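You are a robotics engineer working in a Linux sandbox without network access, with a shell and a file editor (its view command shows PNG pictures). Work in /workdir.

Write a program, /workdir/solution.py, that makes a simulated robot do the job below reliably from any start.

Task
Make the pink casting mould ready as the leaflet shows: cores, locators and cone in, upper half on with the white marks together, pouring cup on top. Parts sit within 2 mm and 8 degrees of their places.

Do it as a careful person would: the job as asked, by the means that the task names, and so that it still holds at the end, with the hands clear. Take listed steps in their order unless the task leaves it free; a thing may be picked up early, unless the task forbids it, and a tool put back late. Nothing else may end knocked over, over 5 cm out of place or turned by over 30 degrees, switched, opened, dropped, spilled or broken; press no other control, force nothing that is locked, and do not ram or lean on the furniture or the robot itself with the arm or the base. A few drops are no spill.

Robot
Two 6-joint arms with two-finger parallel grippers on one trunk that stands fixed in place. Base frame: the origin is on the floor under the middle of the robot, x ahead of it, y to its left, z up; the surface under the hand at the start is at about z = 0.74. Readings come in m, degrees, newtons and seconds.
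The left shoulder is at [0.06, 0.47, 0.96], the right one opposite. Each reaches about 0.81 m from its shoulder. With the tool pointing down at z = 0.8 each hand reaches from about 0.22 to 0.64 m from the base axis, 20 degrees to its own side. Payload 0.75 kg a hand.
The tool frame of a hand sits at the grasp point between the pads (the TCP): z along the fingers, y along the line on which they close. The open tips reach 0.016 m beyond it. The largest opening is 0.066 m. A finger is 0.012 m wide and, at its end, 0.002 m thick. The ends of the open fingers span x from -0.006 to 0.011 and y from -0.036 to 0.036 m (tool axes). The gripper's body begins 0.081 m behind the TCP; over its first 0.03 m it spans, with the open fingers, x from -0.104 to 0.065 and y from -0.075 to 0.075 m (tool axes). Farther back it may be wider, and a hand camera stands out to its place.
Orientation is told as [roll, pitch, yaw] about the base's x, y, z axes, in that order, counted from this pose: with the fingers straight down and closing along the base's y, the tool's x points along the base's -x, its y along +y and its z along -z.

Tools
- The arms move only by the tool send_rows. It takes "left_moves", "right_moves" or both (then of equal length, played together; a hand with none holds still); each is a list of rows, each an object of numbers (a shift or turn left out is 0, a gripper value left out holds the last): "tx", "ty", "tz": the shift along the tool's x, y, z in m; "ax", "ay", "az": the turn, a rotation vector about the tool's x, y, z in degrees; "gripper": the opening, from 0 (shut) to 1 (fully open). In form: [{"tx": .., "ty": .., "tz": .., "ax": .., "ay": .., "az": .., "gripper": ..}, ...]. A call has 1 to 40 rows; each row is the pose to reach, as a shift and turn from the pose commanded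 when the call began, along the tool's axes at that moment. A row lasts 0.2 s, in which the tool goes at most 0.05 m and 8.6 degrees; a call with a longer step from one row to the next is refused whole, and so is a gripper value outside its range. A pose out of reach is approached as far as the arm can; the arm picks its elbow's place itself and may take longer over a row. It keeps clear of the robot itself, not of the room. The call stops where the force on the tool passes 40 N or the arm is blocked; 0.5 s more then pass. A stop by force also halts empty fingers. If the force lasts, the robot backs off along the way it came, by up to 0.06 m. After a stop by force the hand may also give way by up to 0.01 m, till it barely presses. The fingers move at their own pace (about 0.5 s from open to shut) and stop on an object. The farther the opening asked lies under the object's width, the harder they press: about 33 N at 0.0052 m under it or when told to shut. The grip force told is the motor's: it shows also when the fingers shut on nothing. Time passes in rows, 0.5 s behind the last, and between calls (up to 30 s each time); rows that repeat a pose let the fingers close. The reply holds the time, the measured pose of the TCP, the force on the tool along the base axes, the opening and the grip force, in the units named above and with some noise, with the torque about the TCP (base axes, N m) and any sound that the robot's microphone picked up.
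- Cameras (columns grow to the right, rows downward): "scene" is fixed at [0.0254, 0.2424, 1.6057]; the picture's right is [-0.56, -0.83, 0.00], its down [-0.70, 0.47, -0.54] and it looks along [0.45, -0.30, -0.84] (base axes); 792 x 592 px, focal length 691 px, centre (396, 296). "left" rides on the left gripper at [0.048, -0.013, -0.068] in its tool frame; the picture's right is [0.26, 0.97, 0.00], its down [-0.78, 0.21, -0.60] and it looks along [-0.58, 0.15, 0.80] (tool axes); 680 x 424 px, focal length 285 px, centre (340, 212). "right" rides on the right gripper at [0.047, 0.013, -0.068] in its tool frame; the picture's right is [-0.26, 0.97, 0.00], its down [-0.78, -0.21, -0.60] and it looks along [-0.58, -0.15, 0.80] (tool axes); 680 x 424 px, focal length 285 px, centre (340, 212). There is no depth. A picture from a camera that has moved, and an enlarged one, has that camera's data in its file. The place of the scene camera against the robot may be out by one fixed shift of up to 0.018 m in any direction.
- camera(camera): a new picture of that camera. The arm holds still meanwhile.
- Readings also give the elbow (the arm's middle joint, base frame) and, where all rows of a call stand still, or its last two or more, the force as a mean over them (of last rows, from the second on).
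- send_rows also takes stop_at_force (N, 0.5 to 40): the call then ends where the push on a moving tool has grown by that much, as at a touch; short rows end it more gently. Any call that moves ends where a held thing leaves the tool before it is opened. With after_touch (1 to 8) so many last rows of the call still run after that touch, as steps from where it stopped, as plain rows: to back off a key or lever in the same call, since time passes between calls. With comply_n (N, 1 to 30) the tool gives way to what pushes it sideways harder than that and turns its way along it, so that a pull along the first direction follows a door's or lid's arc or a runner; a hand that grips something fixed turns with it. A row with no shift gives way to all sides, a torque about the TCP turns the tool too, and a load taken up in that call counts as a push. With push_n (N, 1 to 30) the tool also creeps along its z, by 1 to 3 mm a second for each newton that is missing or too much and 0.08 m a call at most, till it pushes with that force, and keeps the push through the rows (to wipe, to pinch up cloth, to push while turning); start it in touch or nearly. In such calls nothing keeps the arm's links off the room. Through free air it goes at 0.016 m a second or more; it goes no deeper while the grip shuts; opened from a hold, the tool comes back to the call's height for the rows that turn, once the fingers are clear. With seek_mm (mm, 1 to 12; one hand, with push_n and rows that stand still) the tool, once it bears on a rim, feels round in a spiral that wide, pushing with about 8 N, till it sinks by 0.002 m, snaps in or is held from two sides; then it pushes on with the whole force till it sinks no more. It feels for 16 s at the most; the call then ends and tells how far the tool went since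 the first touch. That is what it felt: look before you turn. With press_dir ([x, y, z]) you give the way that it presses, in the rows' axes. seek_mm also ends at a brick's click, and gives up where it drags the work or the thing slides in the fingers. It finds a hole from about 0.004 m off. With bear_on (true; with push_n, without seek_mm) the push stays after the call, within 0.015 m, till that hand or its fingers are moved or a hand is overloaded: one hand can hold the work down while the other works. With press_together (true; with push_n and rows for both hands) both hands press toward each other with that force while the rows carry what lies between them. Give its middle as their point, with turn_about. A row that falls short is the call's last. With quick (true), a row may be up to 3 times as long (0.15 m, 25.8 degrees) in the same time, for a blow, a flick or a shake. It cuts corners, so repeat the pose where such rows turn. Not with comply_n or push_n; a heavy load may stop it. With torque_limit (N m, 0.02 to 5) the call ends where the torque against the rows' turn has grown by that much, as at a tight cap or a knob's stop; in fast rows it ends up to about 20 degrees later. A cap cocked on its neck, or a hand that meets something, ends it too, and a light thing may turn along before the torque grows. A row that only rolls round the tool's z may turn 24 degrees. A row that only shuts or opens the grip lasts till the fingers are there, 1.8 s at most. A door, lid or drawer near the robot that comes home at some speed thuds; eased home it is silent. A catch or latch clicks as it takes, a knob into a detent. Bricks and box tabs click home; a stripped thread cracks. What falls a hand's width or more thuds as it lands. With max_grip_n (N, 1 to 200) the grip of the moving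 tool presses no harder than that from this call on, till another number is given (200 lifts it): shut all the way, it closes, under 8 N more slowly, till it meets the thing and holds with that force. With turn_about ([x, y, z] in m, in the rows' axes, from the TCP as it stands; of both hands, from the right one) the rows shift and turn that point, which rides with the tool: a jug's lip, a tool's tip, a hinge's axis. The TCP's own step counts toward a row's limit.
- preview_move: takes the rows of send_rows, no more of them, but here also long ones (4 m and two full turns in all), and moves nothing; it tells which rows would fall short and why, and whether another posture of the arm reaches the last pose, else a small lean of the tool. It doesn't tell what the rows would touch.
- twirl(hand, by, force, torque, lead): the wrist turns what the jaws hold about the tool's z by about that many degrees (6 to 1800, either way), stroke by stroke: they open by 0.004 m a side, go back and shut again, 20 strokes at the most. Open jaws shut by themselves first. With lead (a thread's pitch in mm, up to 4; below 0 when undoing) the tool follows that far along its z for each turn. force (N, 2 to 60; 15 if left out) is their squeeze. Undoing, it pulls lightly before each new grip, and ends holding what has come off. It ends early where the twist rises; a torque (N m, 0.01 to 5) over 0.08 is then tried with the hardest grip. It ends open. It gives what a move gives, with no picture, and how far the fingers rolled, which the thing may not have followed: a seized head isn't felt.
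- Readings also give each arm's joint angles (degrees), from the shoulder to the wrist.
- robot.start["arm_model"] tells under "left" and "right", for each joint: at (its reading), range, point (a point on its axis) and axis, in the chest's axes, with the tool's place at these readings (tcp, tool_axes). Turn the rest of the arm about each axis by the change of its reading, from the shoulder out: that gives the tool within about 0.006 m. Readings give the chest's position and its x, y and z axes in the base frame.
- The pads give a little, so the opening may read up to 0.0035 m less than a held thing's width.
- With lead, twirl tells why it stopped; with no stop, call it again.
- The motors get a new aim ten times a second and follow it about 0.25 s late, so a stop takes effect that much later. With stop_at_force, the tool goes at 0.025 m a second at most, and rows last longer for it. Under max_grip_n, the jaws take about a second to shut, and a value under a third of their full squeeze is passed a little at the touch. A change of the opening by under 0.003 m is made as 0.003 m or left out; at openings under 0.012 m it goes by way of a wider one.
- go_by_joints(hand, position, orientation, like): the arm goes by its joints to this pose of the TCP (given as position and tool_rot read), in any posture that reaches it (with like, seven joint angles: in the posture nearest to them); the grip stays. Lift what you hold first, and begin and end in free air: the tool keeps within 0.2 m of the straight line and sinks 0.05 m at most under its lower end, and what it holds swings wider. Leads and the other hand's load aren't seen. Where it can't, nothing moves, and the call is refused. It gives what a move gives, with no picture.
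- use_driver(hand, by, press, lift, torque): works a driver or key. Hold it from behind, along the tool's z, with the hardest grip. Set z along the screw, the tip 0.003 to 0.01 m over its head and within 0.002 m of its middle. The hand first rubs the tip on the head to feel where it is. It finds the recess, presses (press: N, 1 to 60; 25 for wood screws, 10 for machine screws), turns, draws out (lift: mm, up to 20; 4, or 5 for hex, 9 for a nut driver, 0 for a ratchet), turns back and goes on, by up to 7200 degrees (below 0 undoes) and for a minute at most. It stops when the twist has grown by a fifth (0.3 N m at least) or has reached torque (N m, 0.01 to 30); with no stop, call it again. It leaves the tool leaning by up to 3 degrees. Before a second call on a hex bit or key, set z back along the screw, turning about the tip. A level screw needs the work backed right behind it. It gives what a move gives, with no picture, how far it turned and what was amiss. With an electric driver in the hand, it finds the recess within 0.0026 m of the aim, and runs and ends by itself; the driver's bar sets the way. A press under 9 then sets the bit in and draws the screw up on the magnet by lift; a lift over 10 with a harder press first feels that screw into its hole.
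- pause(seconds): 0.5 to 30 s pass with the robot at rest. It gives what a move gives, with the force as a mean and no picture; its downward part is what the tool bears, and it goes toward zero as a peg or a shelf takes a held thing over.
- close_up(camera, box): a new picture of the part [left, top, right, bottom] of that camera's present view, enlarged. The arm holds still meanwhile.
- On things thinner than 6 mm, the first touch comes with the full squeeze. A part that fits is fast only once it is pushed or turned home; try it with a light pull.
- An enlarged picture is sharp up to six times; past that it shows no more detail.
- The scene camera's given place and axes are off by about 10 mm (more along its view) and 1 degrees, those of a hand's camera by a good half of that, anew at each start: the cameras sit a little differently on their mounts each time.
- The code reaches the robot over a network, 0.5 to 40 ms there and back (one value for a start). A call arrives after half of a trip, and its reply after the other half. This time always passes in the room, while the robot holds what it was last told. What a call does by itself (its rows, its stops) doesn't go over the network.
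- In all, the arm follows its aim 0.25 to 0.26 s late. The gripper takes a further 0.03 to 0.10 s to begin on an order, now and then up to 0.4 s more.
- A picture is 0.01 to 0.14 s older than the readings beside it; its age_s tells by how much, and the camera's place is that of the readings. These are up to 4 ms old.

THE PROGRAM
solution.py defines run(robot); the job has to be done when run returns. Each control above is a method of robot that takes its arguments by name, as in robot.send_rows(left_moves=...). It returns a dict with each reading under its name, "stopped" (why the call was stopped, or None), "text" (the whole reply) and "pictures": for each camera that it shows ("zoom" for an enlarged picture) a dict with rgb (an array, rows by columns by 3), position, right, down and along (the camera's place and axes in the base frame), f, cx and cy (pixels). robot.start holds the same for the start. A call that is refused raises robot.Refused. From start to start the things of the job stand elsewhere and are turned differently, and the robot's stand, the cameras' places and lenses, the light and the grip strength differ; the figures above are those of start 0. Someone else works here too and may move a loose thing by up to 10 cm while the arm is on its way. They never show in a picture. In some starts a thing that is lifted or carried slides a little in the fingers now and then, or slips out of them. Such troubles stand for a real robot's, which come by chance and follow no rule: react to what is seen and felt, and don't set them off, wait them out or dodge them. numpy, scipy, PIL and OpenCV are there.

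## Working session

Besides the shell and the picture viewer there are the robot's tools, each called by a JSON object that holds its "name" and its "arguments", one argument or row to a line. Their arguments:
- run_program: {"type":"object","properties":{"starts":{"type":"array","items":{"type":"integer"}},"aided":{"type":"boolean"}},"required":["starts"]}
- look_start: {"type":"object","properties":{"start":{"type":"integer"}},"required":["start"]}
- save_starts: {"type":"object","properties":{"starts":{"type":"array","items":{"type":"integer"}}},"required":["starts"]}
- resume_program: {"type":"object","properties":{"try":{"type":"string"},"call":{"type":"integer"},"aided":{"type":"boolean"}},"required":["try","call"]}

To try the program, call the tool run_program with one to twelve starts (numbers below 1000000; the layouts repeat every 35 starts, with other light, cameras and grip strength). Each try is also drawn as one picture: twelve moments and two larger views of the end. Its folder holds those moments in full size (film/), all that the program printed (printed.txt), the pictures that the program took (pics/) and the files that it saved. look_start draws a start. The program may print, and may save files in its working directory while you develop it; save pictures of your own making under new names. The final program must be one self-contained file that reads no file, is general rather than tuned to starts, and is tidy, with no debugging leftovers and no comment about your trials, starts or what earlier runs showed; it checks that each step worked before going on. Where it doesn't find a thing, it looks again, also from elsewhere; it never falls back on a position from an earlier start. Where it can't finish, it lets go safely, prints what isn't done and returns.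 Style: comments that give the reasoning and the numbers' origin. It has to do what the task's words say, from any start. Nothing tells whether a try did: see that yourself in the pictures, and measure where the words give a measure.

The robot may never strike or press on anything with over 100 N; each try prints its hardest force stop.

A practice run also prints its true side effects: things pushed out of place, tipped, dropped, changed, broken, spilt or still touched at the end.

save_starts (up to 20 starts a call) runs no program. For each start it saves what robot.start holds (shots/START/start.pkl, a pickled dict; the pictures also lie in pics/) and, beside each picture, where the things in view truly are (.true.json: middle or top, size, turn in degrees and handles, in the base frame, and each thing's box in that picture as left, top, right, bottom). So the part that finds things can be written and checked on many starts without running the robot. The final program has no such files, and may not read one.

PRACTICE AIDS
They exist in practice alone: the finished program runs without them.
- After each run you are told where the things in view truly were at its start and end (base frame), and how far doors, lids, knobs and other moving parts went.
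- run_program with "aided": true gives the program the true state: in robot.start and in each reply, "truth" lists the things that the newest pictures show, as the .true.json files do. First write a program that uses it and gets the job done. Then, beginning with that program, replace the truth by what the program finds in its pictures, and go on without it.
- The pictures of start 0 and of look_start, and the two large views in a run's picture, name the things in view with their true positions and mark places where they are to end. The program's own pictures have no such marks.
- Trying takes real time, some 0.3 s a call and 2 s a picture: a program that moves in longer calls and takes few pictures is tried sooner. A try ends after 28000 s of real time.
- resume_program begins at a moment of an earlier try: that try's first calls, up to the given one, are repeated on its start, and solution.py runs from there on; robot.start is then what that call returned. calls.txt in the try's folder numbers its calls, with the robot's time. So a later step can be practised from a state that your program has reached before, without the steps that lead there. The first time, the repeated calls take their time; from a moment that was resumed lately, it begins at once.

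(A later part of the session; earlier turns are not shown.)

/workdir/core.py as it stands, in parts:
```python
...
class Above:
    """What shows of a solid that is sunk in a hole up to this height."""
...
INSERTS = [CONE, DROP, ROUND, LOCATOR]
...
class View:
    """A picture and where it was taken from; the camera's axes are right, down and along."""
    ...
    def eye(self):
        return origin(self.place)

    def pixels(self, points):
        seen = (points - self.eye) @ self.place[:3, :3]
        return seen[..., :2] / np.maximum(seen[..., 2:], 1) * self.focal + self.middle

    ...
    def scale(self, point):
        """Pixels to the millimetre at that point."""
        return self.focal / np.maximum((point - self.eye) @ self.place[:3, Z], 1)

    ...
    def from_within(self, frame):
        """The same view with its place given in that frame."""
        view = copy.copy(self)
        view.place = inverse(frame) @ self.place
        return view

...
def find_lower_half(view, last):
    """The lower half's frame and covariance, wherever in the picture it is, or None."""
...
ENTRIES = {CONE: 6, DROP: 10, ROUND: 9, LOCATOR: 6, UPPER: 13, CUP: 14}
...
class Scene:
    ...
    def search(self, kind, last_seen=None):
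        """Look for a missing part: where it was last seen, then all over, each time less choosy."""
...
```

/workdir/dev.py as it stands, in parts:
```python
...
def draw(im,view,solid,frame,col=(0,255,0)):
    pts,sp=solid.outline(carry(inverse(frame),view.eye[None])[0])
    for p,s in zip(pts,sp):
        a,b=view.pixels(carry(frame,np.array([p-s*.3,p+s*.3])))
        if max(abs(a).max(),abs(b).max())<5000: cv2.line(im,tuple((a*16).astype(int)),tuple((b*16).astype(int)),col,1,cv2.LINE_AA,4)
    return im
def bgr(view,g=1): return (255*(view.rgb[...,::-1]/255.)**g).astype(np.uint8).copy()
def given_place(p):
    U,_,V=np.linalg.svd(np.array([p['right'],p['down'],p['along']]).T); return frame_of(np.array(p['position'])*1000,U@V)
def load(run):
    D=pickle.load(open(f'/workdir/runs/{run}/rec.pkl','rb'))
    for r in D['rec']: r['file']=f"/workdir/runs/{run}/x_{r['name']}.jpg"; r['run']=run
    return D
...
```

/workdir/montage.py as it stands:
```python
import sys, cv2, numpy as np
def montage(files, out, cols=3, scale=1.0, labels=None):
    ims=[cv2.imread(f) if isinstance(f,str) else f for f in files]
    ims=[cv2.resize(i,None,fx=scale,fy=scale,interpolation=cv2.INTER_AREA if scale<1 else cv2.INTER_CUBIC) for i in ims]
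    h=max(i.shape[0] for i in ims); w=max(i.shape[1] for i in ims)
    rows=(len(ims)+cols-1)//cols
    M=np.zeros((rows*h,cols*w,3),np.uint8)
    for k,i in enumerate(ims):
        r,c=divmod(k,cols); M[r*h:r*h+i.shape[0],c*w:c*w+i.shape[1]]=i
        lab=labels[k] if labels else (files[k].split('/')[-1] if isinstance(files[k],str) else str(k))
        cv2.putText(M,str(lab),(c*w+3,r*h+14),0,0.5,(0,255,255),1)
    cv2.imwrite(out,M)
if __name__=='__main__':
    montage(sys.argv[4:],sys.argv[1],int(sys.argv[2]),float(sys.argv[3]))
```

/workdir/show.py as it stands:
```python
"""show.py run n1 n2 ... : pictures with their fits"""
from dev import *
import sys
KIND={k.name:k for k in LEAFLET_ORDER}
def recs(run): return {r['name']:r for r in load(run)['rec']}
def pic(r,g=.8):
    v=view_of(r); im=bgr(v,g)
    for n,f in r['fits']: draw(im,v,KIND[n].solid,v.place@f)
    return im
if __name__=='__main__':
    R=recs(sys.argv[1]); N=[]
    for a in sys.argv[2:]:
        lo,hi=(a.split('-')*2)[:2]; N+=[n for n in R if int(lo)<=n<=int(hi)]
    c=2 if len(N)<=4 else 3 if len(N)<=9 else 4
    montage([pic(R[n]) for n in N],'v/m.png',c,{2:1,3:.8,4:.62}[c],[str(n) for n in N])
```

{"name": "run_program", "arguments": {
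  "starts": [100,101,102,103,104,105,106,107,108,109,110,111]
}}

```text
start 100: the program ran to its end; ended at 1305 s after 825 calls; force stops 0; side effects: none; picture: runs/032_start100/film.png
truly, at the start (base frame, m): lower mould half middle [0.41, -0.023, 0.762], turned -90.0 degrees; drop core middle [0.332, 0.112, 0.763], turned -80.0 degrees; drop core middle [0.272, 0.067, 0.745], turned 90.0 degrees; drop core middle [0.428, 0.236, 0.763], turned 122.0 degrees; drop core middle [0.482, 0.154, 0.763], turned 80.0 degrees; round core middle [0.291, -0.101, 0.763], turned 45.0 degrees; round core middle [0.439, 0.278, 0.763], turned 128.0 degrees; round core middle [0.298, 0.278, 0.763], turned 86.0 degrees; round core middle [0.427, 0.102, 0.763], turned 73.0 degrees; domed locator middle [0.308, 0.176, 0.762], turned -106.0 degrees; domed locator middle [0.382, 0.112, 0.762], turned -90.0 degrees; domed locator middle [0.295, 0.011, 0.762], turned 161.0 degrees; spreader cone middle [0.525, 0.137, 0.764], turned 64.0 degrees; upper mould half middle [0.41, -0.248, 0.773], turned -55.0 degrees; pouring cup middle [0.529, 0.248, 0.775], turned 36.0 degrees; mould board middle [0.41, -0.023, 0.753], turned -90.0 degrees
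truly, at the end (base frame, m): lower mould half middle [0.411, -0.024, 0.762], turned -90.0 degrees; spreader cone middle [0.411, -0.023, 0.778], turned 54.0 degrees; upper mould half middle [0.411, -0.023, 0.793], turned -90.0 degrees; pouring cup middle [0.411, -0.023, 0.823], turned 19.0 degrees; folded work t-shirt middle [0.422, 0.491, 0.769], turned -89.0 degrees; folded work t-shirt middle [0.428, 0.483, 0.749], turned -91.0 degrees; polishing cloth middle [0.458, -0.497, 0.756], its own corners [[0.374, -0.463, 0.741], [0.354, -0.545, 0.742], [0.524, -0.495, 0.741], [0.495, -0.372, 0.741]], 32% lying open

start 101: the program ran to its end; ended at 742 s after 515 calls; force stops 0; side effects: none; picture: runs/032_start101/film.png
truly, at the start (base frame, m): lower mould half middle [0.324, -0.016, 0.762], turned -92.0 degrees; drop core middle [0.45, 0.065, 0.763], turned 51.0 degrees; drop core middle [0.384, 0.158, 0.763], turned -115.0 degrees; drop core middle [0.412, 0.269, 0.763], turned 47.0 degrees; drop core middle [0.549, 0.046, 0.751], turned -160.0 degrees; round core middle [0.465, 0.118, 0.763], turned 90.0 degrees; round core middle [0.353, 0.21, 0.763], turned 1.0 degrees; round core middle [0.361, 0.277, 0.763], turned 57.0 degrees; round core middle [0.338, 0.116, 0.763], turned -135.0 degrees; domed locator middle [0.494, 0.222, 0.762], turned 77.0 degrees; domed locator middle [0.403, 0.099, 0.762], turned -16.0 degrees; domed locator middle [0.517, 0.088, 0.762], turned 108.0 degrees; spreader cone middle [0.488, 0.05, 0.764], turned -100.0 degrees; upper mould half middle [0.461, -0.264, 0.773], turned -90.0 degrees; pouring cup middle [0.572, 0.27, 0.76], turned -3.0 degrees; mould board middle [0.41, -0.023, 0.753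], turned -90.0 degrees
truly, at the end (base frame, m): lower mould half middle [0.324, -0.016, 0.762], turned -92.0 degrees; upper mould half middle [0.323, -0.016, 0.793], turned -93.0 degrees; pouring cup middle [0.323, -0.016, 0.823], turned -48.0 degrees; folded work t-shirt middle [0.422, 0.491, 0.769], turned -89.0 degrees; folded work t-shirt middle [0.428, 0.483, 0.749], turned -91.0 degrees; polishing cloth middle [0.458, -0.497, 0.756], its own corners [[0.374, -0.463, 0.741], [0.354, -0.545, 0.742], [0.524, -0.495, 0.741], [0.495, -0.372, 0.741]], 32% lying open

start 102: the program ran to its end; ended at 1017 s after 648 calls; force stops 0; side effects: none; picture: runs/032_start102/film.png
truly, at the start (base frame, m): lower mould half middle [0.46, -0.073, 0.762], turned -90.0 degrees; drop core middle [0.382, 0.062, 0.763], turned -80.0 degrees; drop core middle [0.321, 0.026, 0.751], turned -76.0 degrees; drop core middle [0.356, 0.237, 0.763], turned -76.0 degrees; drop core middle [0.328, -0.02, 0.745], turned 87.0 degrees; round core middle [0.523, 0.062, 0.763], turned 21.0 degrees; round core middle [0.479, 0.205, 0.763], turned 120.0 degrees; round core middle [0.312, 0.149, 0.747], turned -91.0 degrees; round core middle [0.484, 0.062, 0.763], turned -90.0 degrees; domed locator middle [0.43, 0.233, 0.762], turned 85.0 degrees; domed locator middle [0.432, 0.062, 0.762], turned -90.0 degrees; domed locator middle [0.488, -0.196, 0.762], turned -130.0 degrees; spreader cone middle [0.434, 0.102, 0.764], turned -91.0 degrees; upper mould half middle [0.509, -0.322, 0.773], turned -92.0 degrees; pouring cup middle [0.568, 0.182, 0.775], turned 117.0 degrees; folded work t-shirt middle [0.472, 0.441, 0.769], turned -89.0 degrees
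truly, at the end (base frame, m): lower mould half middle [0.463, -0.072, 0.762], turned -90.0 degrees; spreader cone middle [0.463, -0.073, 0.778], turned -20.0 degrees; upper mould half middle [0.462, -0.073, 0.793], turned -90.0 degrees; pouring cup middle [0.462, -0.073, 0.823], turned 70.0 degrees; folded work t-shirt middle [0.472, 0.441, 0.769], turned -89.0 degrees; folded work t-shirt middle [0.478, 0.433, 0.749], turned -91.0 degrees; polishing cloth middle [0.508, -0.547, 0.756], its own corners [[0.424, -0.513, 0.741], [0.404, -0.595, 0.742], [0.574, -0.545, 0.741], [0.545, -0.422, 0.741]], 32% lying open

start 103: the program ran to its end; ended at 963 s after 653 calls; force stops 0; side effects: none; picture: runs/032_start103/film.png
truly, at the start (base frame, m): lower mould half middle [0.46, -0.023, 0.762], turned -90.0 degrees; drop core middle [0.382, 0.112, 0.763], turned -80.0 degrees; drop core middle [0.342, 0.153, 0.763], turned 109.0 degrees; drop core middle [0.538, 0.203, 0.763], turned -48.0 degrees; drop core middle [0.571, 0.16, 0.763], turned -173.0 degrees; round core middle [0.322, 0.077, 0.747], turned -89.0 degrees; round core middle [0.39, 0.244, 0.763], turned -70.0 degrees; round core middle [0.497, 0.221, 0.763], turned 13.0 degrees; round core middle [0.468, 0.09, 0.763], turned -36.0 degrees; domed locator middle [0.431, 0.282, 0.762], turned 129.0 degrees; domed locator middle [0.432, 0.112, 0.762], turned -90.0 degrees; domed locator middle [0.627, -0.073, 0.747], turned 118.0 degrees; spreader cone middle [0.542, 0.109, 0.764], turned -46.0 degrees; upper mould half middle [0.493, -0.262, 0.773], turned 95.0 degrees; pouring cup middle [0.562, 0.269, 0.775], turned -176.0 degrees; mould board middle [0.46, -0.023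, 0.753], turned -90.0 degrees
truly, at the end (base frame, m): lower mould half middle [0.46, -0.025, 0.762], turned -91.0 degrees; spreader cone middle [0.46, -0.024, 0.778], turned -61.0 degrees; upper mould half middle [0.46, -0.024, 0.793], turned -90.0 degrees; pouring cup middle [0.46, -0.025, 0.823], turned -177.0 degrees; folded work t-shirt middle [0.472, 0.491, 0.769], turned -89.0 degrees; folded work t-shirt middle [0.478, 0.483, 0.749], turned -91.0 degrees; polishing cloth middle [0.508, -0.497, 0.756], its own corners [[0.424, -0.463, 0.741], [0.404, -0.545, 0.742], [0.574, -0.495, 0.741], [0.545, -0.372, 0.741]], 32% lying open

start 104: the program ran to its end; ended at 1175 s after 726 calls; force stops 0; side effects: none; picture: runs/032_start104/film.png
truly, at the start (base frame, m): lower mould half middle [0.41, -0.023, 0.762], turned -90.0 degrees; drop core middle [0.332, 0.112, 0.763], turned -80.0 degrees; drop core middle [0.558, 0.093, 0.745], turned -89.0 degrees; drop core middle [0.305, 0.247, 0.763], turned -49.0 degrees; drop core middle [0.436, 0.159, 0.763], turned -90.0 degrees; round core middle [0.291, 0.009, 0.763], turned -29.0 degrees; round core middle [0.362, 0.166, 0.763], turned -130.0 degrees; round core middle [0.529, 0.243, 0.763], turned 64.0 degrees; round core middle [0.451, 0.119, 0.763], turned -50.0 degrees; domed locator middle [0.366, 0.271, 0.762], turned 91.0 degrees; domed locator middle [0.382, 0.112, 0.762], turned -90.0 degrees; domed locator middle [0.299, 0.126, 0.762], turned -81.0 degrees; spreader cone middle [0.569, -0.096, 0.75], turned 128.0 degrees; upper mould half middle [0.455, -0.228, 0.773], turned 179.0 degrees; pouring cup middle [0.432, 0.214, 0.775], turned -144.0 degrees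; mould board middle [0.41, -0.023, 0.753], turned -90.0 degrees
truly, at the end (base frame, m): lower mould half middle [0.41, -0.023, 0.762], turned -90.0 degrees; spreader cone middle [0.41, -0.023, 0.778], turned 7.0 degrees; upper mould half middle [0.411, -0.023, 0.793], turned -90.0 degrees; pouring cup middle [0.41, -0.023, 0.823], turned 107.0 degrees; folded work t-shirt middle [0.422, 0.491, 0.769], turned -89.0 degrees; folded work t-shirt middle [0.428, 0.483, 0.749], turned -91.0 degrees; polishing cloth middle [0.458, -0.497, 0.756], its own corners [[0.374, -0.463, 0.741], [0.354, -0.545, 0.742], [0.524, -0.495, 0.741], [0.495, -0.372, 0.741]], 32% lying open

start 105: the program ran to its end; ended at 1022 s after 626 calls; force stops 0; side effects: none; picture: runs/032_start105/film.png
truly, at the start (base frame, m): lower mould half middle [0.46, -0.073, 0.762], turned -90.0 degrees; drop core middle [0.366, 0.066, 0.763], turned -53.0 degrees; drop core middle [0.329, -0.07, 0.751], turned 151.0 degrees; drop core middle [0.59, 0.225, 0.751], turned -28.0 degrees; drop core middle [0.325, 0.099, 0.751], turned 86.0 degrees; round core middle [0.344, -0.036, 0.763], turned -156.0 degrees; round core middle [0.347, 0.148, 0.763], turned 153.0 degrees; round core middle [0.403, 0.225, 0.763], turned 16.0 degrees; round core middle [0.484, 0.062, 0.763], turned -90.0 degrees; domed locator middle [0.445, 0.151, 0.762], turned -55.0 degrees; domed locator middle [0.417, 0.064, 0.762], turned 44.0 degrees; domed locator middle [0.56, 0.074, 0.762], turned -57.0 degrees; spreader cone middle [0.618, 0.028, 0.75], turned 142.0 degrees; upper mould half middle [0.515, -0.301, 0.773], turned 16.0 degrees; pouring cup middle [0.497, 0.215, 0.775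], turned -152.0 degrees; mould board middle [0.46, -0.073, 0.753], turned -90.0 degrees
truly, at the end (base frame, m): lower mould half middle [0.461, -0.073, 0.762], turned -90.0 degrees; spreader cone middle [0.461, -0.073, 0.778], turned 139.0 degrees; upper mould half middle [0.46, -0.073, 0.793], turned -89.0 degrees; pouring cup middle [0.46, -0.073, 0.823], turned 94.0 degrees; folded work t-shirt middle [0.472, 0.441, 0.769], turned -89.0 degrees; folded work t-shirt middle [0.478, 0.433, 0.749], turned -91.0 degrees; polishing cloth middle [0.508, -0.547, 0.756], its own corners [[0.424, -0.513, 0.741], [0.404, -0.595, 0.742], [0.574, -0.545, 0.741], [0.545, -0.422, 0.741]], 32% lying open

start 106: the program ran to its end; ended at 1368 s after 815 calls; force stops 0; side effects: none; picture: runs/032_start106/film.png
truly, at the start (base frame, m): lower mould half middle [0.46, -0.073, 0.762], turned -90.0 degrees; drop core middle [0.383, 0.077, 0.763], turned 39.0 degrees; drop core middle [0.434, 0.108, 0.763], turned -115.0 degrees; drop core middle [0.346, 0.114, 0.763], turned -131.0 degrees; drop core middle [0.598, -0.143, 0.745], turned -82.0 degrees; round core middle [0.329, -0.012, 0.751], turned 172.0 degrees; round core middle [0.42, 0.169, 0.763], turned 77.0 degrees; round core middle [0.576, 0.146, 0.763], turned 155.0 degrees; round core middle [0.472, 0.073, 0.763], turned 64.0 degrees; domed locator middle [0.474, 0.148, 0.762], turned 9.0 degrees; domed locator middle [0.432, 0.062, 0.762], turned -90.0 degrees; domed locator middle [0.319, -0.081, 0.747], turned 91.0 degrees; spreader cone middle [0.563, 0.071, 0.764], turned 140.0 degrees; upper mould half middle [0.46, -0.298, 0.773], turned -55.0 degrees; pouring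 cup middle [0.53, 0.207, 0.775], turned -90.0 degrees; mould board middle [0.46, -0.073, 0.753], turned -90.0 degrees
truly, at the end (base frame, m): lower mould half middle [0.46, -0.073, 0.762], turned -90.0 degrees; upper mould half middle [0.459, -0.072, 0.793], turned -90.0 degrees; pouring cup middle [0.459, -0.072, 0.823], turned -42.0 degrees; folded work t-shirt middle [0.472, 0.441, 0.769], turned -89.0 degrees; folded work t-shirt middle [0.478, 0.433, 0.749], turned -91.0 degrees; polishing cloth middle [0.508, -0.547, 0.756], its own corners [[0.424, -0.513, 0.741], [0.404, -0.595, 0.742], [0.574, -0.545, 0.741], [0.545, -0.422, 0.741]], 32% lying open

start 107: the program ran to its end; ended at 895 s after 575 calls; force stops 0; side effects: none; picture: runs/032_start107/film.png
truly, at the start (base frame, m): lower mould half middle [0.41, -0.073, 0.762], turned -90.0 degrees; drop core middle [0.331, 0.075, 0.763], turned -133.0 degrees; drop core middle [0.267, -0.084, 0.749], turned -89.0 degrees; drop core middle [0.41, 0.125, 0.763], turned -24.0 degrees; drop core middle [0.265, 0.035, 0.749], turned -92.0 degrees; round core middle [0.454, 0.104, 0.763], turned -130.0 degrees; round core middle [0.526, 0.202, 0.763], turned -110.0 degrees; round core middle [0.293, 0.184, 0.763], turned -124.0 degrees; round core middle [0.454, 0.054, 0.763], turned 50.0 degrees; domed locator middle [0.281, 0.128, 0.75], turned -147.0 degrees; domed locator middle [0.382, 0.062, 0.762], turned -90.0 degrees; domed locator middle [0.523, -0.104, 0.762], turned -51.0 degrees; spreader cone middle [0.545, 0.062, 0.757], turned -93.0 degrees; upper mould half middle [0.41, -0.298, 0.773], turned -55.0 degrees; pouring cup middle [0.453, 0.191, 0.775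], turned 114.0 degrees; mould board middle [0.41, -0.073, 0.753], turned -90.0 degrees
truly, at the end (base frame, m): lower mould half middle [0.41, -0.073, 0.762], turned -90.0 degrees; spreader cone middle [0.411, -0.073, 0.778], turned -114.0 degrees; upper mould half middle [0.41, -0.072, 0.793], turned -90.0 degrees; pouring cup middle [0.41, -0.072, 0.823], turned 99.0 degrees; folded work t-shirt middle [0.422, 0.441, 0.769], turned -89.0 degrees; folded work t-shirt middle [0.428, 0.433, 0.749], turned -91.0 degrees; polishing cloth middle [0.458, -0.547, 0.756], its own corners [[0.374, -0.513, 0.741], [0.354, -0.595, 0.742], [0.524, -0.545, 0.741], [0.495, -0.422, 0.741]], 32% lying open

start 108: the program ran to its end; ended at 783 s after 517 calls; force stops 0; side effects: none; picture: runs/032_start108/film.png
truly, at the start (base frame, m): lower mould half middle [0.41, 0.027, 0.762], turned -90.0 degrees; drop core middle [0.332, 0.162, 0.763], turned -80.0 degrees; drop core middle [0.551, 0.195, 0.751], turned -133.0 degrees; drop core middle [0.3, 0.233, 0.763], turned 149.0 degrees; drop core middle [0.272, 0.062, 0.751], turned -100.0 degrees; round core middle [0.539, 0.033, 0.751], turned 124.0 degrees; round core middle [0.417, 0.327, 0.763], turned 99.0 degrees; round core middle [0.51, 0.253, 0.763], turned -97.0 degrees; round core middle [0.434, 0.162, 0.763], turned -90.0 degrees; domed locator middle [0.472, 0.217, 0.762], turned 143.0 degrees; domed locator middle [0.382, 0.162, 0.762], turned -90.0 degrees; domed locator middle [0.509, -0.089, 0.762], turned 100.0 degrees; spreader cone middle [0.543, -0.005, 0.752], turned 173.0 degrees; upper mould half middle [0.378, -0.193, 0.773], turned 9.0 degrees; pouring cup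 middle [0.304, 0.316, 0.775], turned -111.0 degrees; mould board middle [0.41, 0.027, 0.753], turned -90.0 degrees
truly, at the end (base frame, m): lower mould half middle [0.41, 0.028, 0.762], turned -90.0 degrees; spreader cone middle [0.41, 0.028, 0.778], turned -117.0 degrees; upper mould half middle [0.41, 0.028, 0.793], turned -91.0 degrees; pouring cup middle [0.409, 0.028, 0.823], turned 150.0 degrees; folded work t-shirt middle [0.422, 0.541, 0.769], turned -89.0 degrees; polishing cloth middle [0.458, -0.447, 0.756], its own corners [[0.374, -0.413, 0.741], [0.354, -0.495, 0.742], [0.524, -0.445, 0.741], [0.495, -0.322, 0.741]], 32% lying open; folded work t-shirt middle [0.428, 0.533, 0.749], turned -91.0 degrees

start 109: the program ran to its end; ended at 778 s after 558 calls; force stops 0; side effects: none; picture: runs/032_start109/film.png
truly, at the start (base frame, m): lower mould half middle [0.41, 0.027, 0.762], turned -90.0 degrees; drop core middle [0.317, 0.177, 0.763], turned -103.0 degrees; drop core middle [0.547, 0.203, 0.749], turned 94.0 degrees; drop core middle [0.324, 0.222, 0.763], turned -20.0 degrees; drop core middle [0.516, 0.152, 0.763], turned 34.0 degrees; round core middle [0.297, 0.142, 0.763], turned -33.0 degrees; round core middle [0.423, 0.338, 0.763], turned -139.0 degrees; round core middle [0.299, 0.339, 0.763], turned 13.0 degrees; round core middle [0.455, 0.158, 0.763], turned -29.0 degrees; domed locator middle [0.308, 0.259, 0.762], turned 4.0 degrees; domed locator middle [0.38, 0.143, 0.762], turned 76.0 degrees; domed locator middle [0.529, 0.027, 0.762], turned 74.0 degrees; spreader cone middle [0.486, 0.209, 0.764], turned -90.0 degrees; upper mould half middle [0.393, -0.214, 0.773], turned -5.0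 degrees; pouring cup middle [0.513, 0.313, 0.775], turned -15.0 degrees; folded work t-shirt middle [0.422, 0.541, 0.769], turned -89.0 degrees
truly, at the end (base frame, m): lower mould half middle [0.412, 0.025, 0.762], turned -90.0 degrees; spreader cone middle [0.412, 0.025, 0.778], turned -101.0 degrees; upper mould half middle [0.412, 0.025, 0.793], turned -91.0 degrees; pouring cup middle [0.412, 0.025, 0.823], turned -122.0 degrees; folded work t-shirt middle [0.422, 0.541, 0.769], turned -89.0 degrees; polishing cloth middle [0.458, -0.447, 0.756], its own corners [[0.374, -0.413, 0.741], [0.354, -0.495, 0.742], [0.524, -0.445, 0.741], [0.495, -0.322, 0.741]], 32% lying open; folded work t-shirt middle [0.428, 0.533, 0.749], turned -91.0 degrees

start 110: the program ran to its end; ended at 1146 s after 711 calls; force stops 0; side effects: none; picture: runs/032_start110/film.png
truly, at the start (base frame, m): lower mould half middle [0.41, -0.023, 0.762], turned -90.0 degrees; drop core middle [0.332, 0.112, 0.763], turned -80.0 degrees; drop core middle [0.492, 0.121, 0.763], turned 142.0 degrees; drop core middle [0.511, 0.196, 0.763], turned -76.0 degrees; drop core middle [0.276, 0.025, 0.751], turned -72.0 degrees; round core middle [0.278, 0.107, 0.751], turned 107.0 degrees; round core middle [0.431, 0.29, 0.763], turned 121.0 degrees; round core middle [0.31, 0.26, 0.763], turned 116.0 degrees; round core middle [0.434, 0.112, 0.763], turned -90.0 degrees; domed locator middle [0.349, 0.232, 0.762], turned 26.0 degrees; domed locator middle [0.364, 0.11, 0.762], turned -69.0 degrees; domed locator middle [0.556, -0.069, 0.747], turned 89.0 degrees; spreader cone middle [0.564, -0.009, 0.75], turned 144.0 degrees; upper mould half middle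 [0.333, -0.259, 0.773], turned 80.0 degrees; pouring cup middle [0.441, 0.208, 0.775], turned -120.0 degrees; mould board middle [0.41, -0.023, 0.753], turned -90.0 degrees
truly, at the end (base frame, m): lower mould half middle [0.4, -0.079, 0.762], turned -91.0 degrees; spreader cone middle [0.4, -0.079, 0.778], turned -11.0 degrees; upper mould half middle [0.4, -0.079, 0.793], turned -91.0 degrees; pouring cup middle [0.4, -0.079, 0.823], turned -105.0 degrees; folded work t-shirt middle [0.422, 0.491, 0.769], turned -89.0 degrees; polishing cloth middle [0.458, -0.497, 0.756], its own corners [[0.374, -0.463, 0.741], [0.354, -0.545, 0.742], [0.524, -0.495, 0.741], [0.495, -0.372, 0.741]], 32% lying open; folded work t-shirt middle [0.428, 0.483, 0.749], turned -91.0 degrees

start 111: the program ran to its end; ended at 1152 s after 745 calls; force stops 0; side effects: none; picture: runs/032_start111/film.png
truly, at the start (base frame, m): lower mould half middle [0.41, -0.023, 0.762], turned -90.0 degrees; drop core middle [0.332, 0.112, 0.763], turned -80.0 degrees; drop core middle [0.291, -0.063, 0.763], turned -24.0 degrees; drop core middle [0.28, 0.21, 0.751], turned -30.0 degrees; drop core middle [0.559, -0.023, 0.745], turned -79.0 degrees; round core middle [0.528, -0.075, 0.763], turned -78.0 degrees; round core middle [0.383, 0.283, 0.763], turned -91.0 degrees; round core middle [0.293, 0.259, 0.763], turned 57.0 degrees; round core middle [0.366, 0.123, 0.763], turned -146.0 degrees; domed locator middle [0.539, 0.237, 0.75], turned 138.0 degrees; domed locator middle [0.398, 0.115, 0.762], turned -64.0 degrees; domed locator middle [0.244, -0.023, 0.747], turned 92.0 degrees; spreader cone middle [0.275, 0.149, 0.757], turned -125.0 degrees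; upper mould half middle [0.478, -0.232, 0.773], turned -88.0 degrees; pouring cup middle [0.462, 0.22, 0.775], turned 93.0 degrees; mould board middle [0.41, -0.023, 0.753], turned -90.0 degrees
truly, at the end (base frame, m): lower mould half middle [0.409, -0.024, 0.762], turned -90.0 degrees; spreader cone middle [0.409, -0.024, 0.778], turned -55.0 degrees; upper mould half middle [0.409, -0.023, 0.793], turned -90.0 degrees; pouring cup middle [0.409, -0.023, 0.823], turned 3.0 degrees; folded work t-shirt middle [0.422, 0.491, 0.769], turned -89.0 degrees; folded work t-shirt middle [0.428, 0.483, 0.749], turned -91.0 degrees; polishing cloth middle [0.458, -0.497, 0.756], its own corners [[0.374, -0.463, 0.741], [0.354, -0.545, 0.742], [0.524, -0.495, 0.741], [0.495, -0.372, 0.741]], 32% lying open
```

```bash
cd /workdir; ls runs/032_start110 runs/032_start110/film; ls runs/032_start110/pics | head -8; ls runs/032_start110/pics | wc -l; cat runs/032_*/printed.txt | head; head -5 runs/032_start110/calls.txt | cut -c1-300; tail -3 runs/032_start110/calls.txt | cut -c1-300
```

```text
runs/032_start110:
calls.txt
film
film.png
pics
printed.txt
solution.py

runs/032_start110/film:
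00_0s.png
01_42s.png
02_85s.png
03_129s.png
04_190s.png
05_271s.png
06_382s.png
07_538s.png
08_747s.png
09_873s.png
10_1023s.png
11_1146s.png
000_left.json
000_left.png
000_right.json
000_right.png
000_scene.json
000_scene.png
003_zoom.json
003_zoom.png
444
1 0.8 s go_by_joints
2 1.5 s go_by_joints
3 1.5 s close_up
4 1.8 s close_up
5 4.0 s send_rows
709 1140.0 s close_up
710 1144.6 s send_rows
711 1145.8 s send_rows
```

View /workdir/runs/032_start110/film.png

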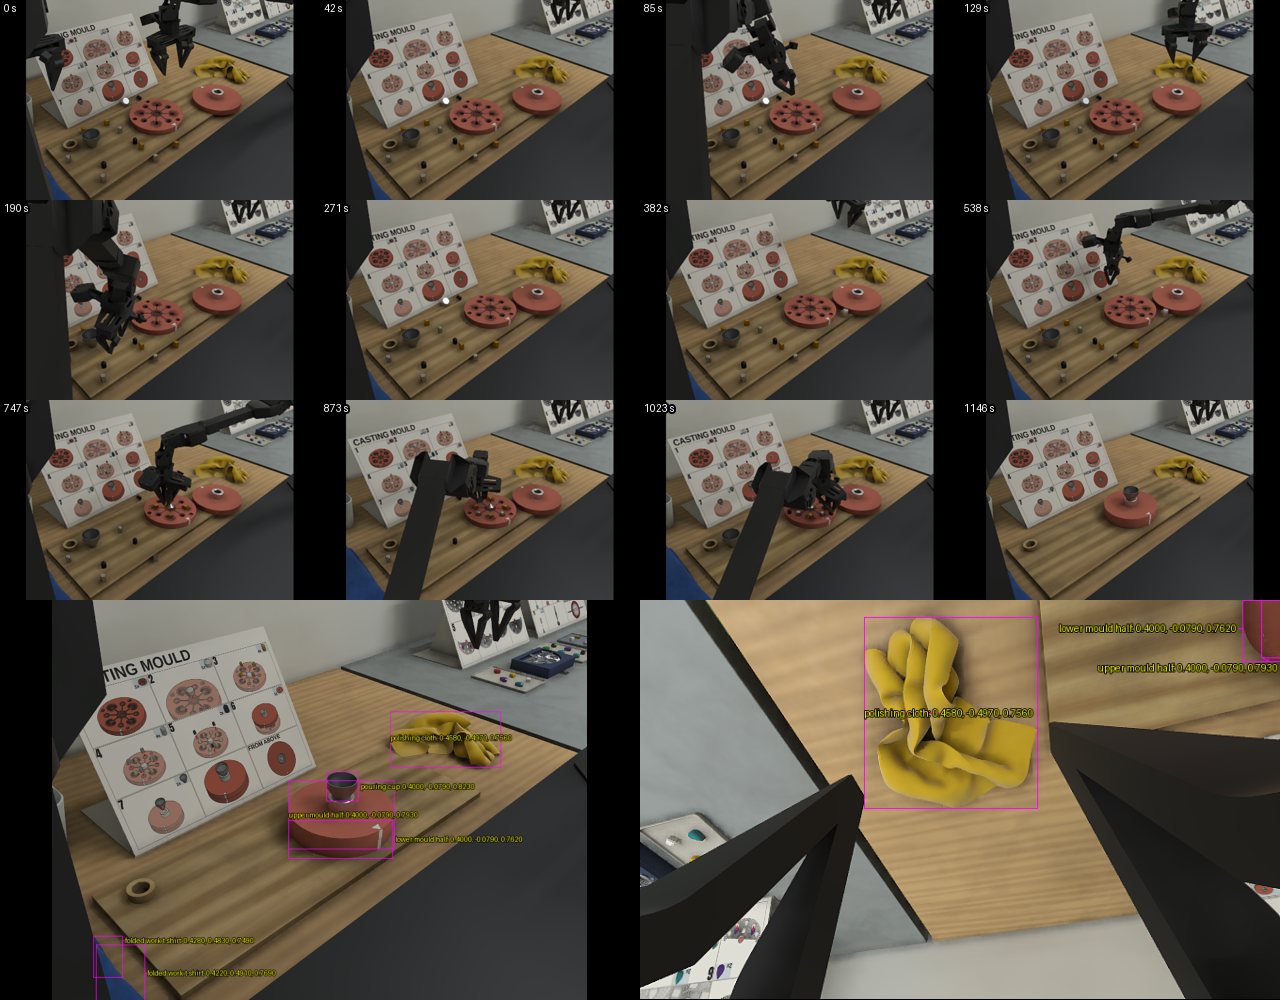

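```bash
cd /workdir && cat runs/032_start110/pics/003_zoom.json | head -c 600; cat > exp/open.py <<'E'
"""open.py RUN: the last pictures of the open mould of each try, with the seats drawn in."""
from dev import *
import sys,json
ims=[];names=[]
for d in sorted(glob.glob('runs/%s_*'%sys.argv[1])):
    got=0
    for f in sorted(glob.glob(d+'/pics/*_zoom.png'),key=lambda s:int(os.path.basename(s).split('_')[0]))[::-1]:
        p=json.load(open(f[:-3]+'json'))
        if not 330<p['f']<750: continue
        v=View(dict(p,rgb=cv2.imread(f)[...,::-1].copy()),given_place(p))
        try: g=find_lower_half(v,np.eye(4))
        except Exception: g=None
        if g is None: continue
        w=v.from_within(g[0]); im=bgr(v,.8); worst=0; turn=0
        for k in INSERTS:
            for s in k.seats:
                draw(im,w,Above(k.solid,ENTRIES[k]+1),s)
        c=w.pixels(np.zeros(3)).astype(int); r=int(100*w.scale(np.zeros(3)))
        im=cv2.getRectSubPix(im,(2*r,2*r),tuple(map(float,c))); ims.append(cv2.resize(im,(480,480))); names.append(d[-3:]+' '+os.path.basename(f)[:3]); break
    else: print('none',d)
montage(ims,'v/m.png',4,1,names)
E
./py exp/open.py 032
```

```text
{"position": [0.3057, -0.013, 1.0294], "right": [0.2546, 0.9668, -0.0212], "down": [0.7832, -0.1933, 0.591], "along": [0.5674, -0.1671, -0.8063], "f": 505.1, "cx": 345.1, "cy": 283.8, "age_s": 0.039}
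```

View /workdir/v/m.png

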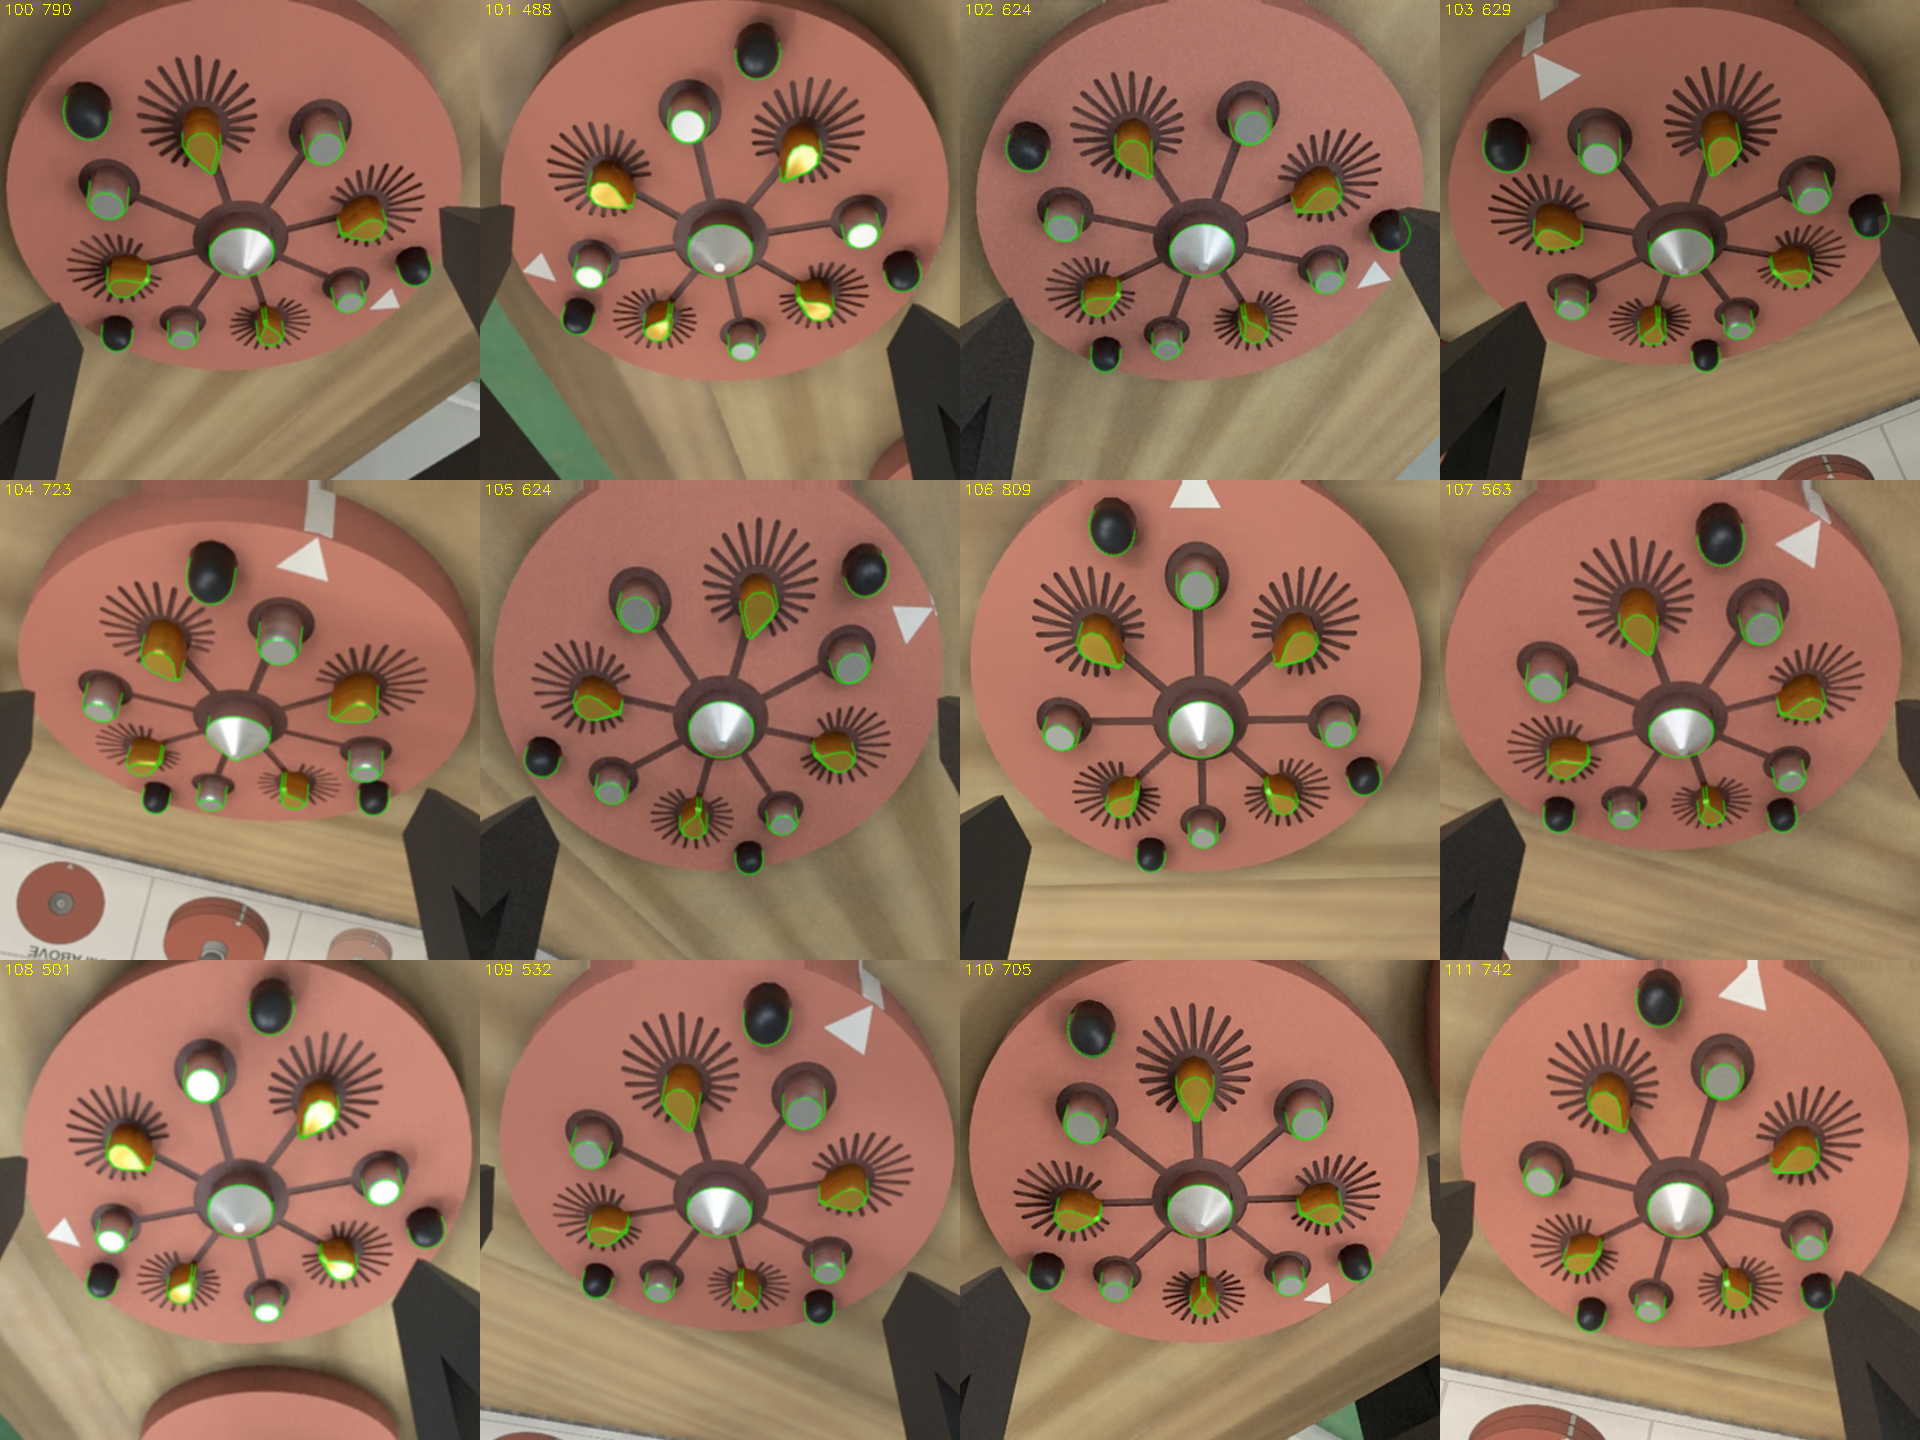

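```bash
cd /workdir && for d in runs/029_* runs/030_* runs/031_*; do grep -H "confirm.*False" $d/log.txt; done | sed 's/runs.//; s/.log.txt//; s/  */ /g' | cut -c1-150; cat > exp/conf.py <<'E'
import glob,re,numpy as np
S={}
for d in glob.glob('runs/029_*')+glob.glob('runs/03[01]_*'):
    for l in open(d+'/log.txt'):
        m=re.search(r'confirm (.*?) ([\d.-]+) True',l)
        if m: S.setdefault(m[1],[]).append(float(m[2]))
for k,v in S.items(): print(k,len(v),np.percentile(v,[0,1,5,25,50]).round(2))
E
./py exp/conf.py
```

```text
029_start65: 299 confirm drop core 0.09 False [ 0.7 0.6 0.4 0. -0. -1.5] TRUE [ 6.3 -1.1 -1.6] t90
029_start66: 161 confirm drop core 0.01 False [-0.2 2.1 0. 0. 0. -0.6] TRUE [-14. -64. -0.] t0
029_start67: 289 confirm drop core 0.12 False [-1.2 -0.7 -0.1 -0. -0. -3.8] TRUE [13.2 0.3 -1. ] t90
029_start68: 337 confirm drop core 0.27 False [ 0.3 -0. -0.6 -2.9 -2.4 0.8] TRUE [ 2.3 -1.4 -3.7] t6
029_start72: 136 confirm cone 0.11 False [ 2.2 -0.7 -0.6 -0.5 -0.6 1.1] TRUE [ 41.4 -29.7 -4.3] t0
030_start77: 331 confirm round core 0.23 False [ 6.2 -1.1 0.2 0. 0. 0. ] TRUE [-4.9 -1.8 -0.2] t0
030_start77: 405 confirm round core 0.08 False [ 1.2 -1.4 0.3 0. 0. 0. ] TRUE [ 0.8 -1.2 -0.3] t0
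030_start77: 508 confirm locator 0.06 False [-3.1 0.8 -0.2 0. 0. 0. ] TRUE [ 4.2 -3.3 0.3] t0
030_start78: 554 confirm pouring cup 0.20 False [ 1.4 -4.3 -0.4 0.2 -1. -3.5] TRUE [-13.6 -7.9 -6.9] t0
030_start79: 292 confirm drop core 0.30 False [ 1. 0.4 0.3 -0. 0. 6.1] TRUE [-2.1 -0.7 -0.3] t0
030_start83: 449 confirm locator 0.04 False [-1.1 2.4 0.1 0. 0. 0. ] TRUE [-58.8 -2.6 -0. ] t0
030_start85: 347 confirm drop core 0.13 False [-1.4 5.9 -0.4 0. -0. 1.5] TRUE [ -1.3 -17.3 -0.8] t90
030_start85: 570 confirm locator 0.01 False [ 1.2 -0.3 -0. 0. 0. 0. ] TRUE [43.4 38.3 0.1] t0
031_start89: 484 confirm round core 0.04 False [-0.8 0.3 0. 0. 0. 0. ] TRUE [-8.3 53.7 -0. ] t0
031_start91: 255 confirm drop core 0.01 False [-1.1 2. -0.1 0. -0. -1.1] TRUE [ 32.4 -76.5 0.1] t0
031_start96: 310 confirm drop core 0.33 False [-1.1 -0.4 -0.1 0. -0. -1. ] TRUE [12.4 1.5 -1.1] t90
031_start97: 283 confirm round core 0.05 False [-0.9 0.2 0.1 0. 0. 0. ] TRUE [ 62.7 -36.4 -0.1] t0
cone 54 [0.68 0.69 0.7  0.81 0.86]
drop core 215 [0.32 0.46 0.57 0.64 0.69]
round core 172 [0.6  0.63 0.65 0.76 0.81]
locator 130 [0.49 0.58 0.7  0.82 0.88]
upper half 42 [0.69 0.69 0.72 0.77 0.79]
pouring cup 39 [0.46 0.47 0.58 0.7  0.79]
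```

```bash
cd /workdir && grep -v TEXT runs/030_start77/log.txt | awk '($1+0<=62)' | grep -E "mount|learn" | cut -c1-100;  grep -v TEXT runs/030_start77/log.txt | awk '($1+0>=320 && $1+0<=345)||($1+0>=398 && $1+0<=420)||($1+0>=503 && $1+0<=520)' | grep -E "PICK|confirm|recog|SET|learn" | cut -c1-130; grep -v TEXT runs/030_start77/log.txt | awk '($1+0>=60 && $1+0<=170)' | grep recog | cut -c1-120; ./py show.py 030_start77 331 405 508
```

```text
   3 mount right 0.96 [-1.2  4.6  3.4 -0.2 -0.1  0.4]
   4 mount left 0.99 [-4.5 -1.9  1.1  0.1 -0.4 -0.2]
   7   learn right [ 0.   0.  -2.5 -0.3 -2.3 -0. ] True
   9   learn right [ 1.8 -0.  -0.1 -0.1 -0.  -0. ] True
  12   learn right [-0.2  0.6 -0.3  0.1 -0.1  0. ] True
  15   learn right [-0.1 -0.2 -0.   0.1 -0.   0.1] True
  17   learn right [-0.4  0.2 -0.1 -0.   0.1  0. ] True
  21   learn right [ 0.  -0.1 -0.3  0.  -0.1 -0. ] True
  26   learn left [14.9 -0.  -0.1  0.4 -0.5  3.2] True
  29   learn left [ 0.   1.3 -1.   0.8 -0.2  0. ] True
  33   learn left [-0.2 -0.1  0.2  0.4 -0.1  0. ] True
  35   learn left [ 0.6  0.   0.   0.  -0.1  0.1] True
  39   learn left [ 0.1  0.1 -0.3  0.   0.1 -0. ] True
  58   learn right [ 0.1  0.1  0.2 -0.  -0.  -0. ] True
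  60   learn right [-0.1 -0.3 -0.2  0.  -0.1 -0.1] True
 329   learn left [ 0.3 -0.6  0.1  0.1  0.1 -0.1] True
 329 PICK round core [444. 100. 763.] lean 0 left tilt 20 camup roll -0 width 14.0 
 331   confirm round core 0.23 False [ 6.2 -1.1  0.2  0.   0.   0. ] TRUE [-4.9 -1.8 -0.2] t0
 336   recognise round core [449.  95. 766.] lean 1 0.51 TRUE [-3.7  2.1 -2.7] t0
 336 PICK round core [449.  95. 763.] lean 0 left tilt 20 camup roll 0 width 14.0 
 339   confirm round core 0.67 True [ 1.3  0.2 -0.   0.   0.   0. ] TRUE [-5.  2.  0.] t0
 402   learn right [ 0.4 -0.5  0.3  0.  -0.1 -0.2] True
 402 PICK round core [477. 239. 763.] lean 0 left tilt 40 camdown roll 0 width 14.0 
 405   confirm round core 0.08 False [ 1.2 -1.4  0.3  0.   0.   0. ] TRUE [ 0.8 -1.2 -0.3] t0
 409   recognise round core [485. 234. 767.] lean 2 0.65 TRUE [-5.9  2.7 -4.5] t0
 409 PICK round core [485. 234. 767.] lean 2 left tilt 42 camup roll -1 width 14.0 
 414   confirm round core 0.69 True [ 3.1 -0.6 -0.4 -0.   0.  -1.5] TRUE [-9.   3.4 -4.1] t0
 504   learn right [ 0.1 -0.1  0.1 -0.2 -0.1 -0.2] True
 504 PICK locator [410. 208. 762.] lean 0 left tilt 30 camup roll 0 width 13.9 
 508   confirm locator 0.06 False [-3.1  0.8 -0.2  0.   0.   0. ] TRUE [ 4.2 -3.3  0.3] t0
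 514   recognise locator [419. 204. 766.] lean 3 0.63 TRUE [-7.5  1.2 -4.2] t0
 514 PICK locator [419. 204. 766.] lean 3 left tilt 28 camup roll -1 width 13.9 
 516   confirm locator 0.49 True [-1.9 -0.4 -0.5  0.   0.  -3. ] TRUE [-5.6  1.6 -3.7] t0
  77   recognise drop core [ 587. -126.  751.] lean 1 0.74 TRUE [ 1.9 -1.2 -0.2] t0
  82   recognise locator [587. -90. 750.] lean 2 0.75 TRUE [-0.3 -0.1 -0.3] t0
  88   recognise locator [411.  79. 762.] lean 1 0.80 TRUE [-1.6 -0.4 -0.4] t0
  93   recognise drop core [375.  61. 763.] lean 1 0.74 TRUE [ 0.6 -0.8  0.2] t0
  98   recognise drop core [320. 106. 751.] lean 1 0.59 TRUE [-4.1  0.6  0.3] t0
 103   recognise round core [312. 154. 746.] lean 89 0.67 TRUE [-2.7 -1.6  0.5] t90
 108   recognise locator [410. 208. 762.] lean 1 0.79 TRUE [-2.9 -0.4 -0.1] t0
 113   recognise round core [477. 239. 763.] lean 0 0.71 TRUE [-3.   0.4 -0.4] t0
 118   recognise pouring cup [526. 205. 776.] lean 0 0.73 TRUE [-2.8  0.9 -0.8] t0
 123   recognise drop core [588. 250. 748.] lean 90 0.59 TRUE [-4.6  2.   0.1] t90
 128   recognise round core [444. 100. 764.] lean 0 0.62 TRUE [-1.7  0.2 -0.7] t0
 133   recognise round core [479.  60. 763.] lean 1 0.77 TRUE [-1.5  0.5 -0.2] t0
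 138   recognise cone [317.  -6. 752.] lean 1 0.83 TRUE [-0.8 -1.3  0.3] t0
```

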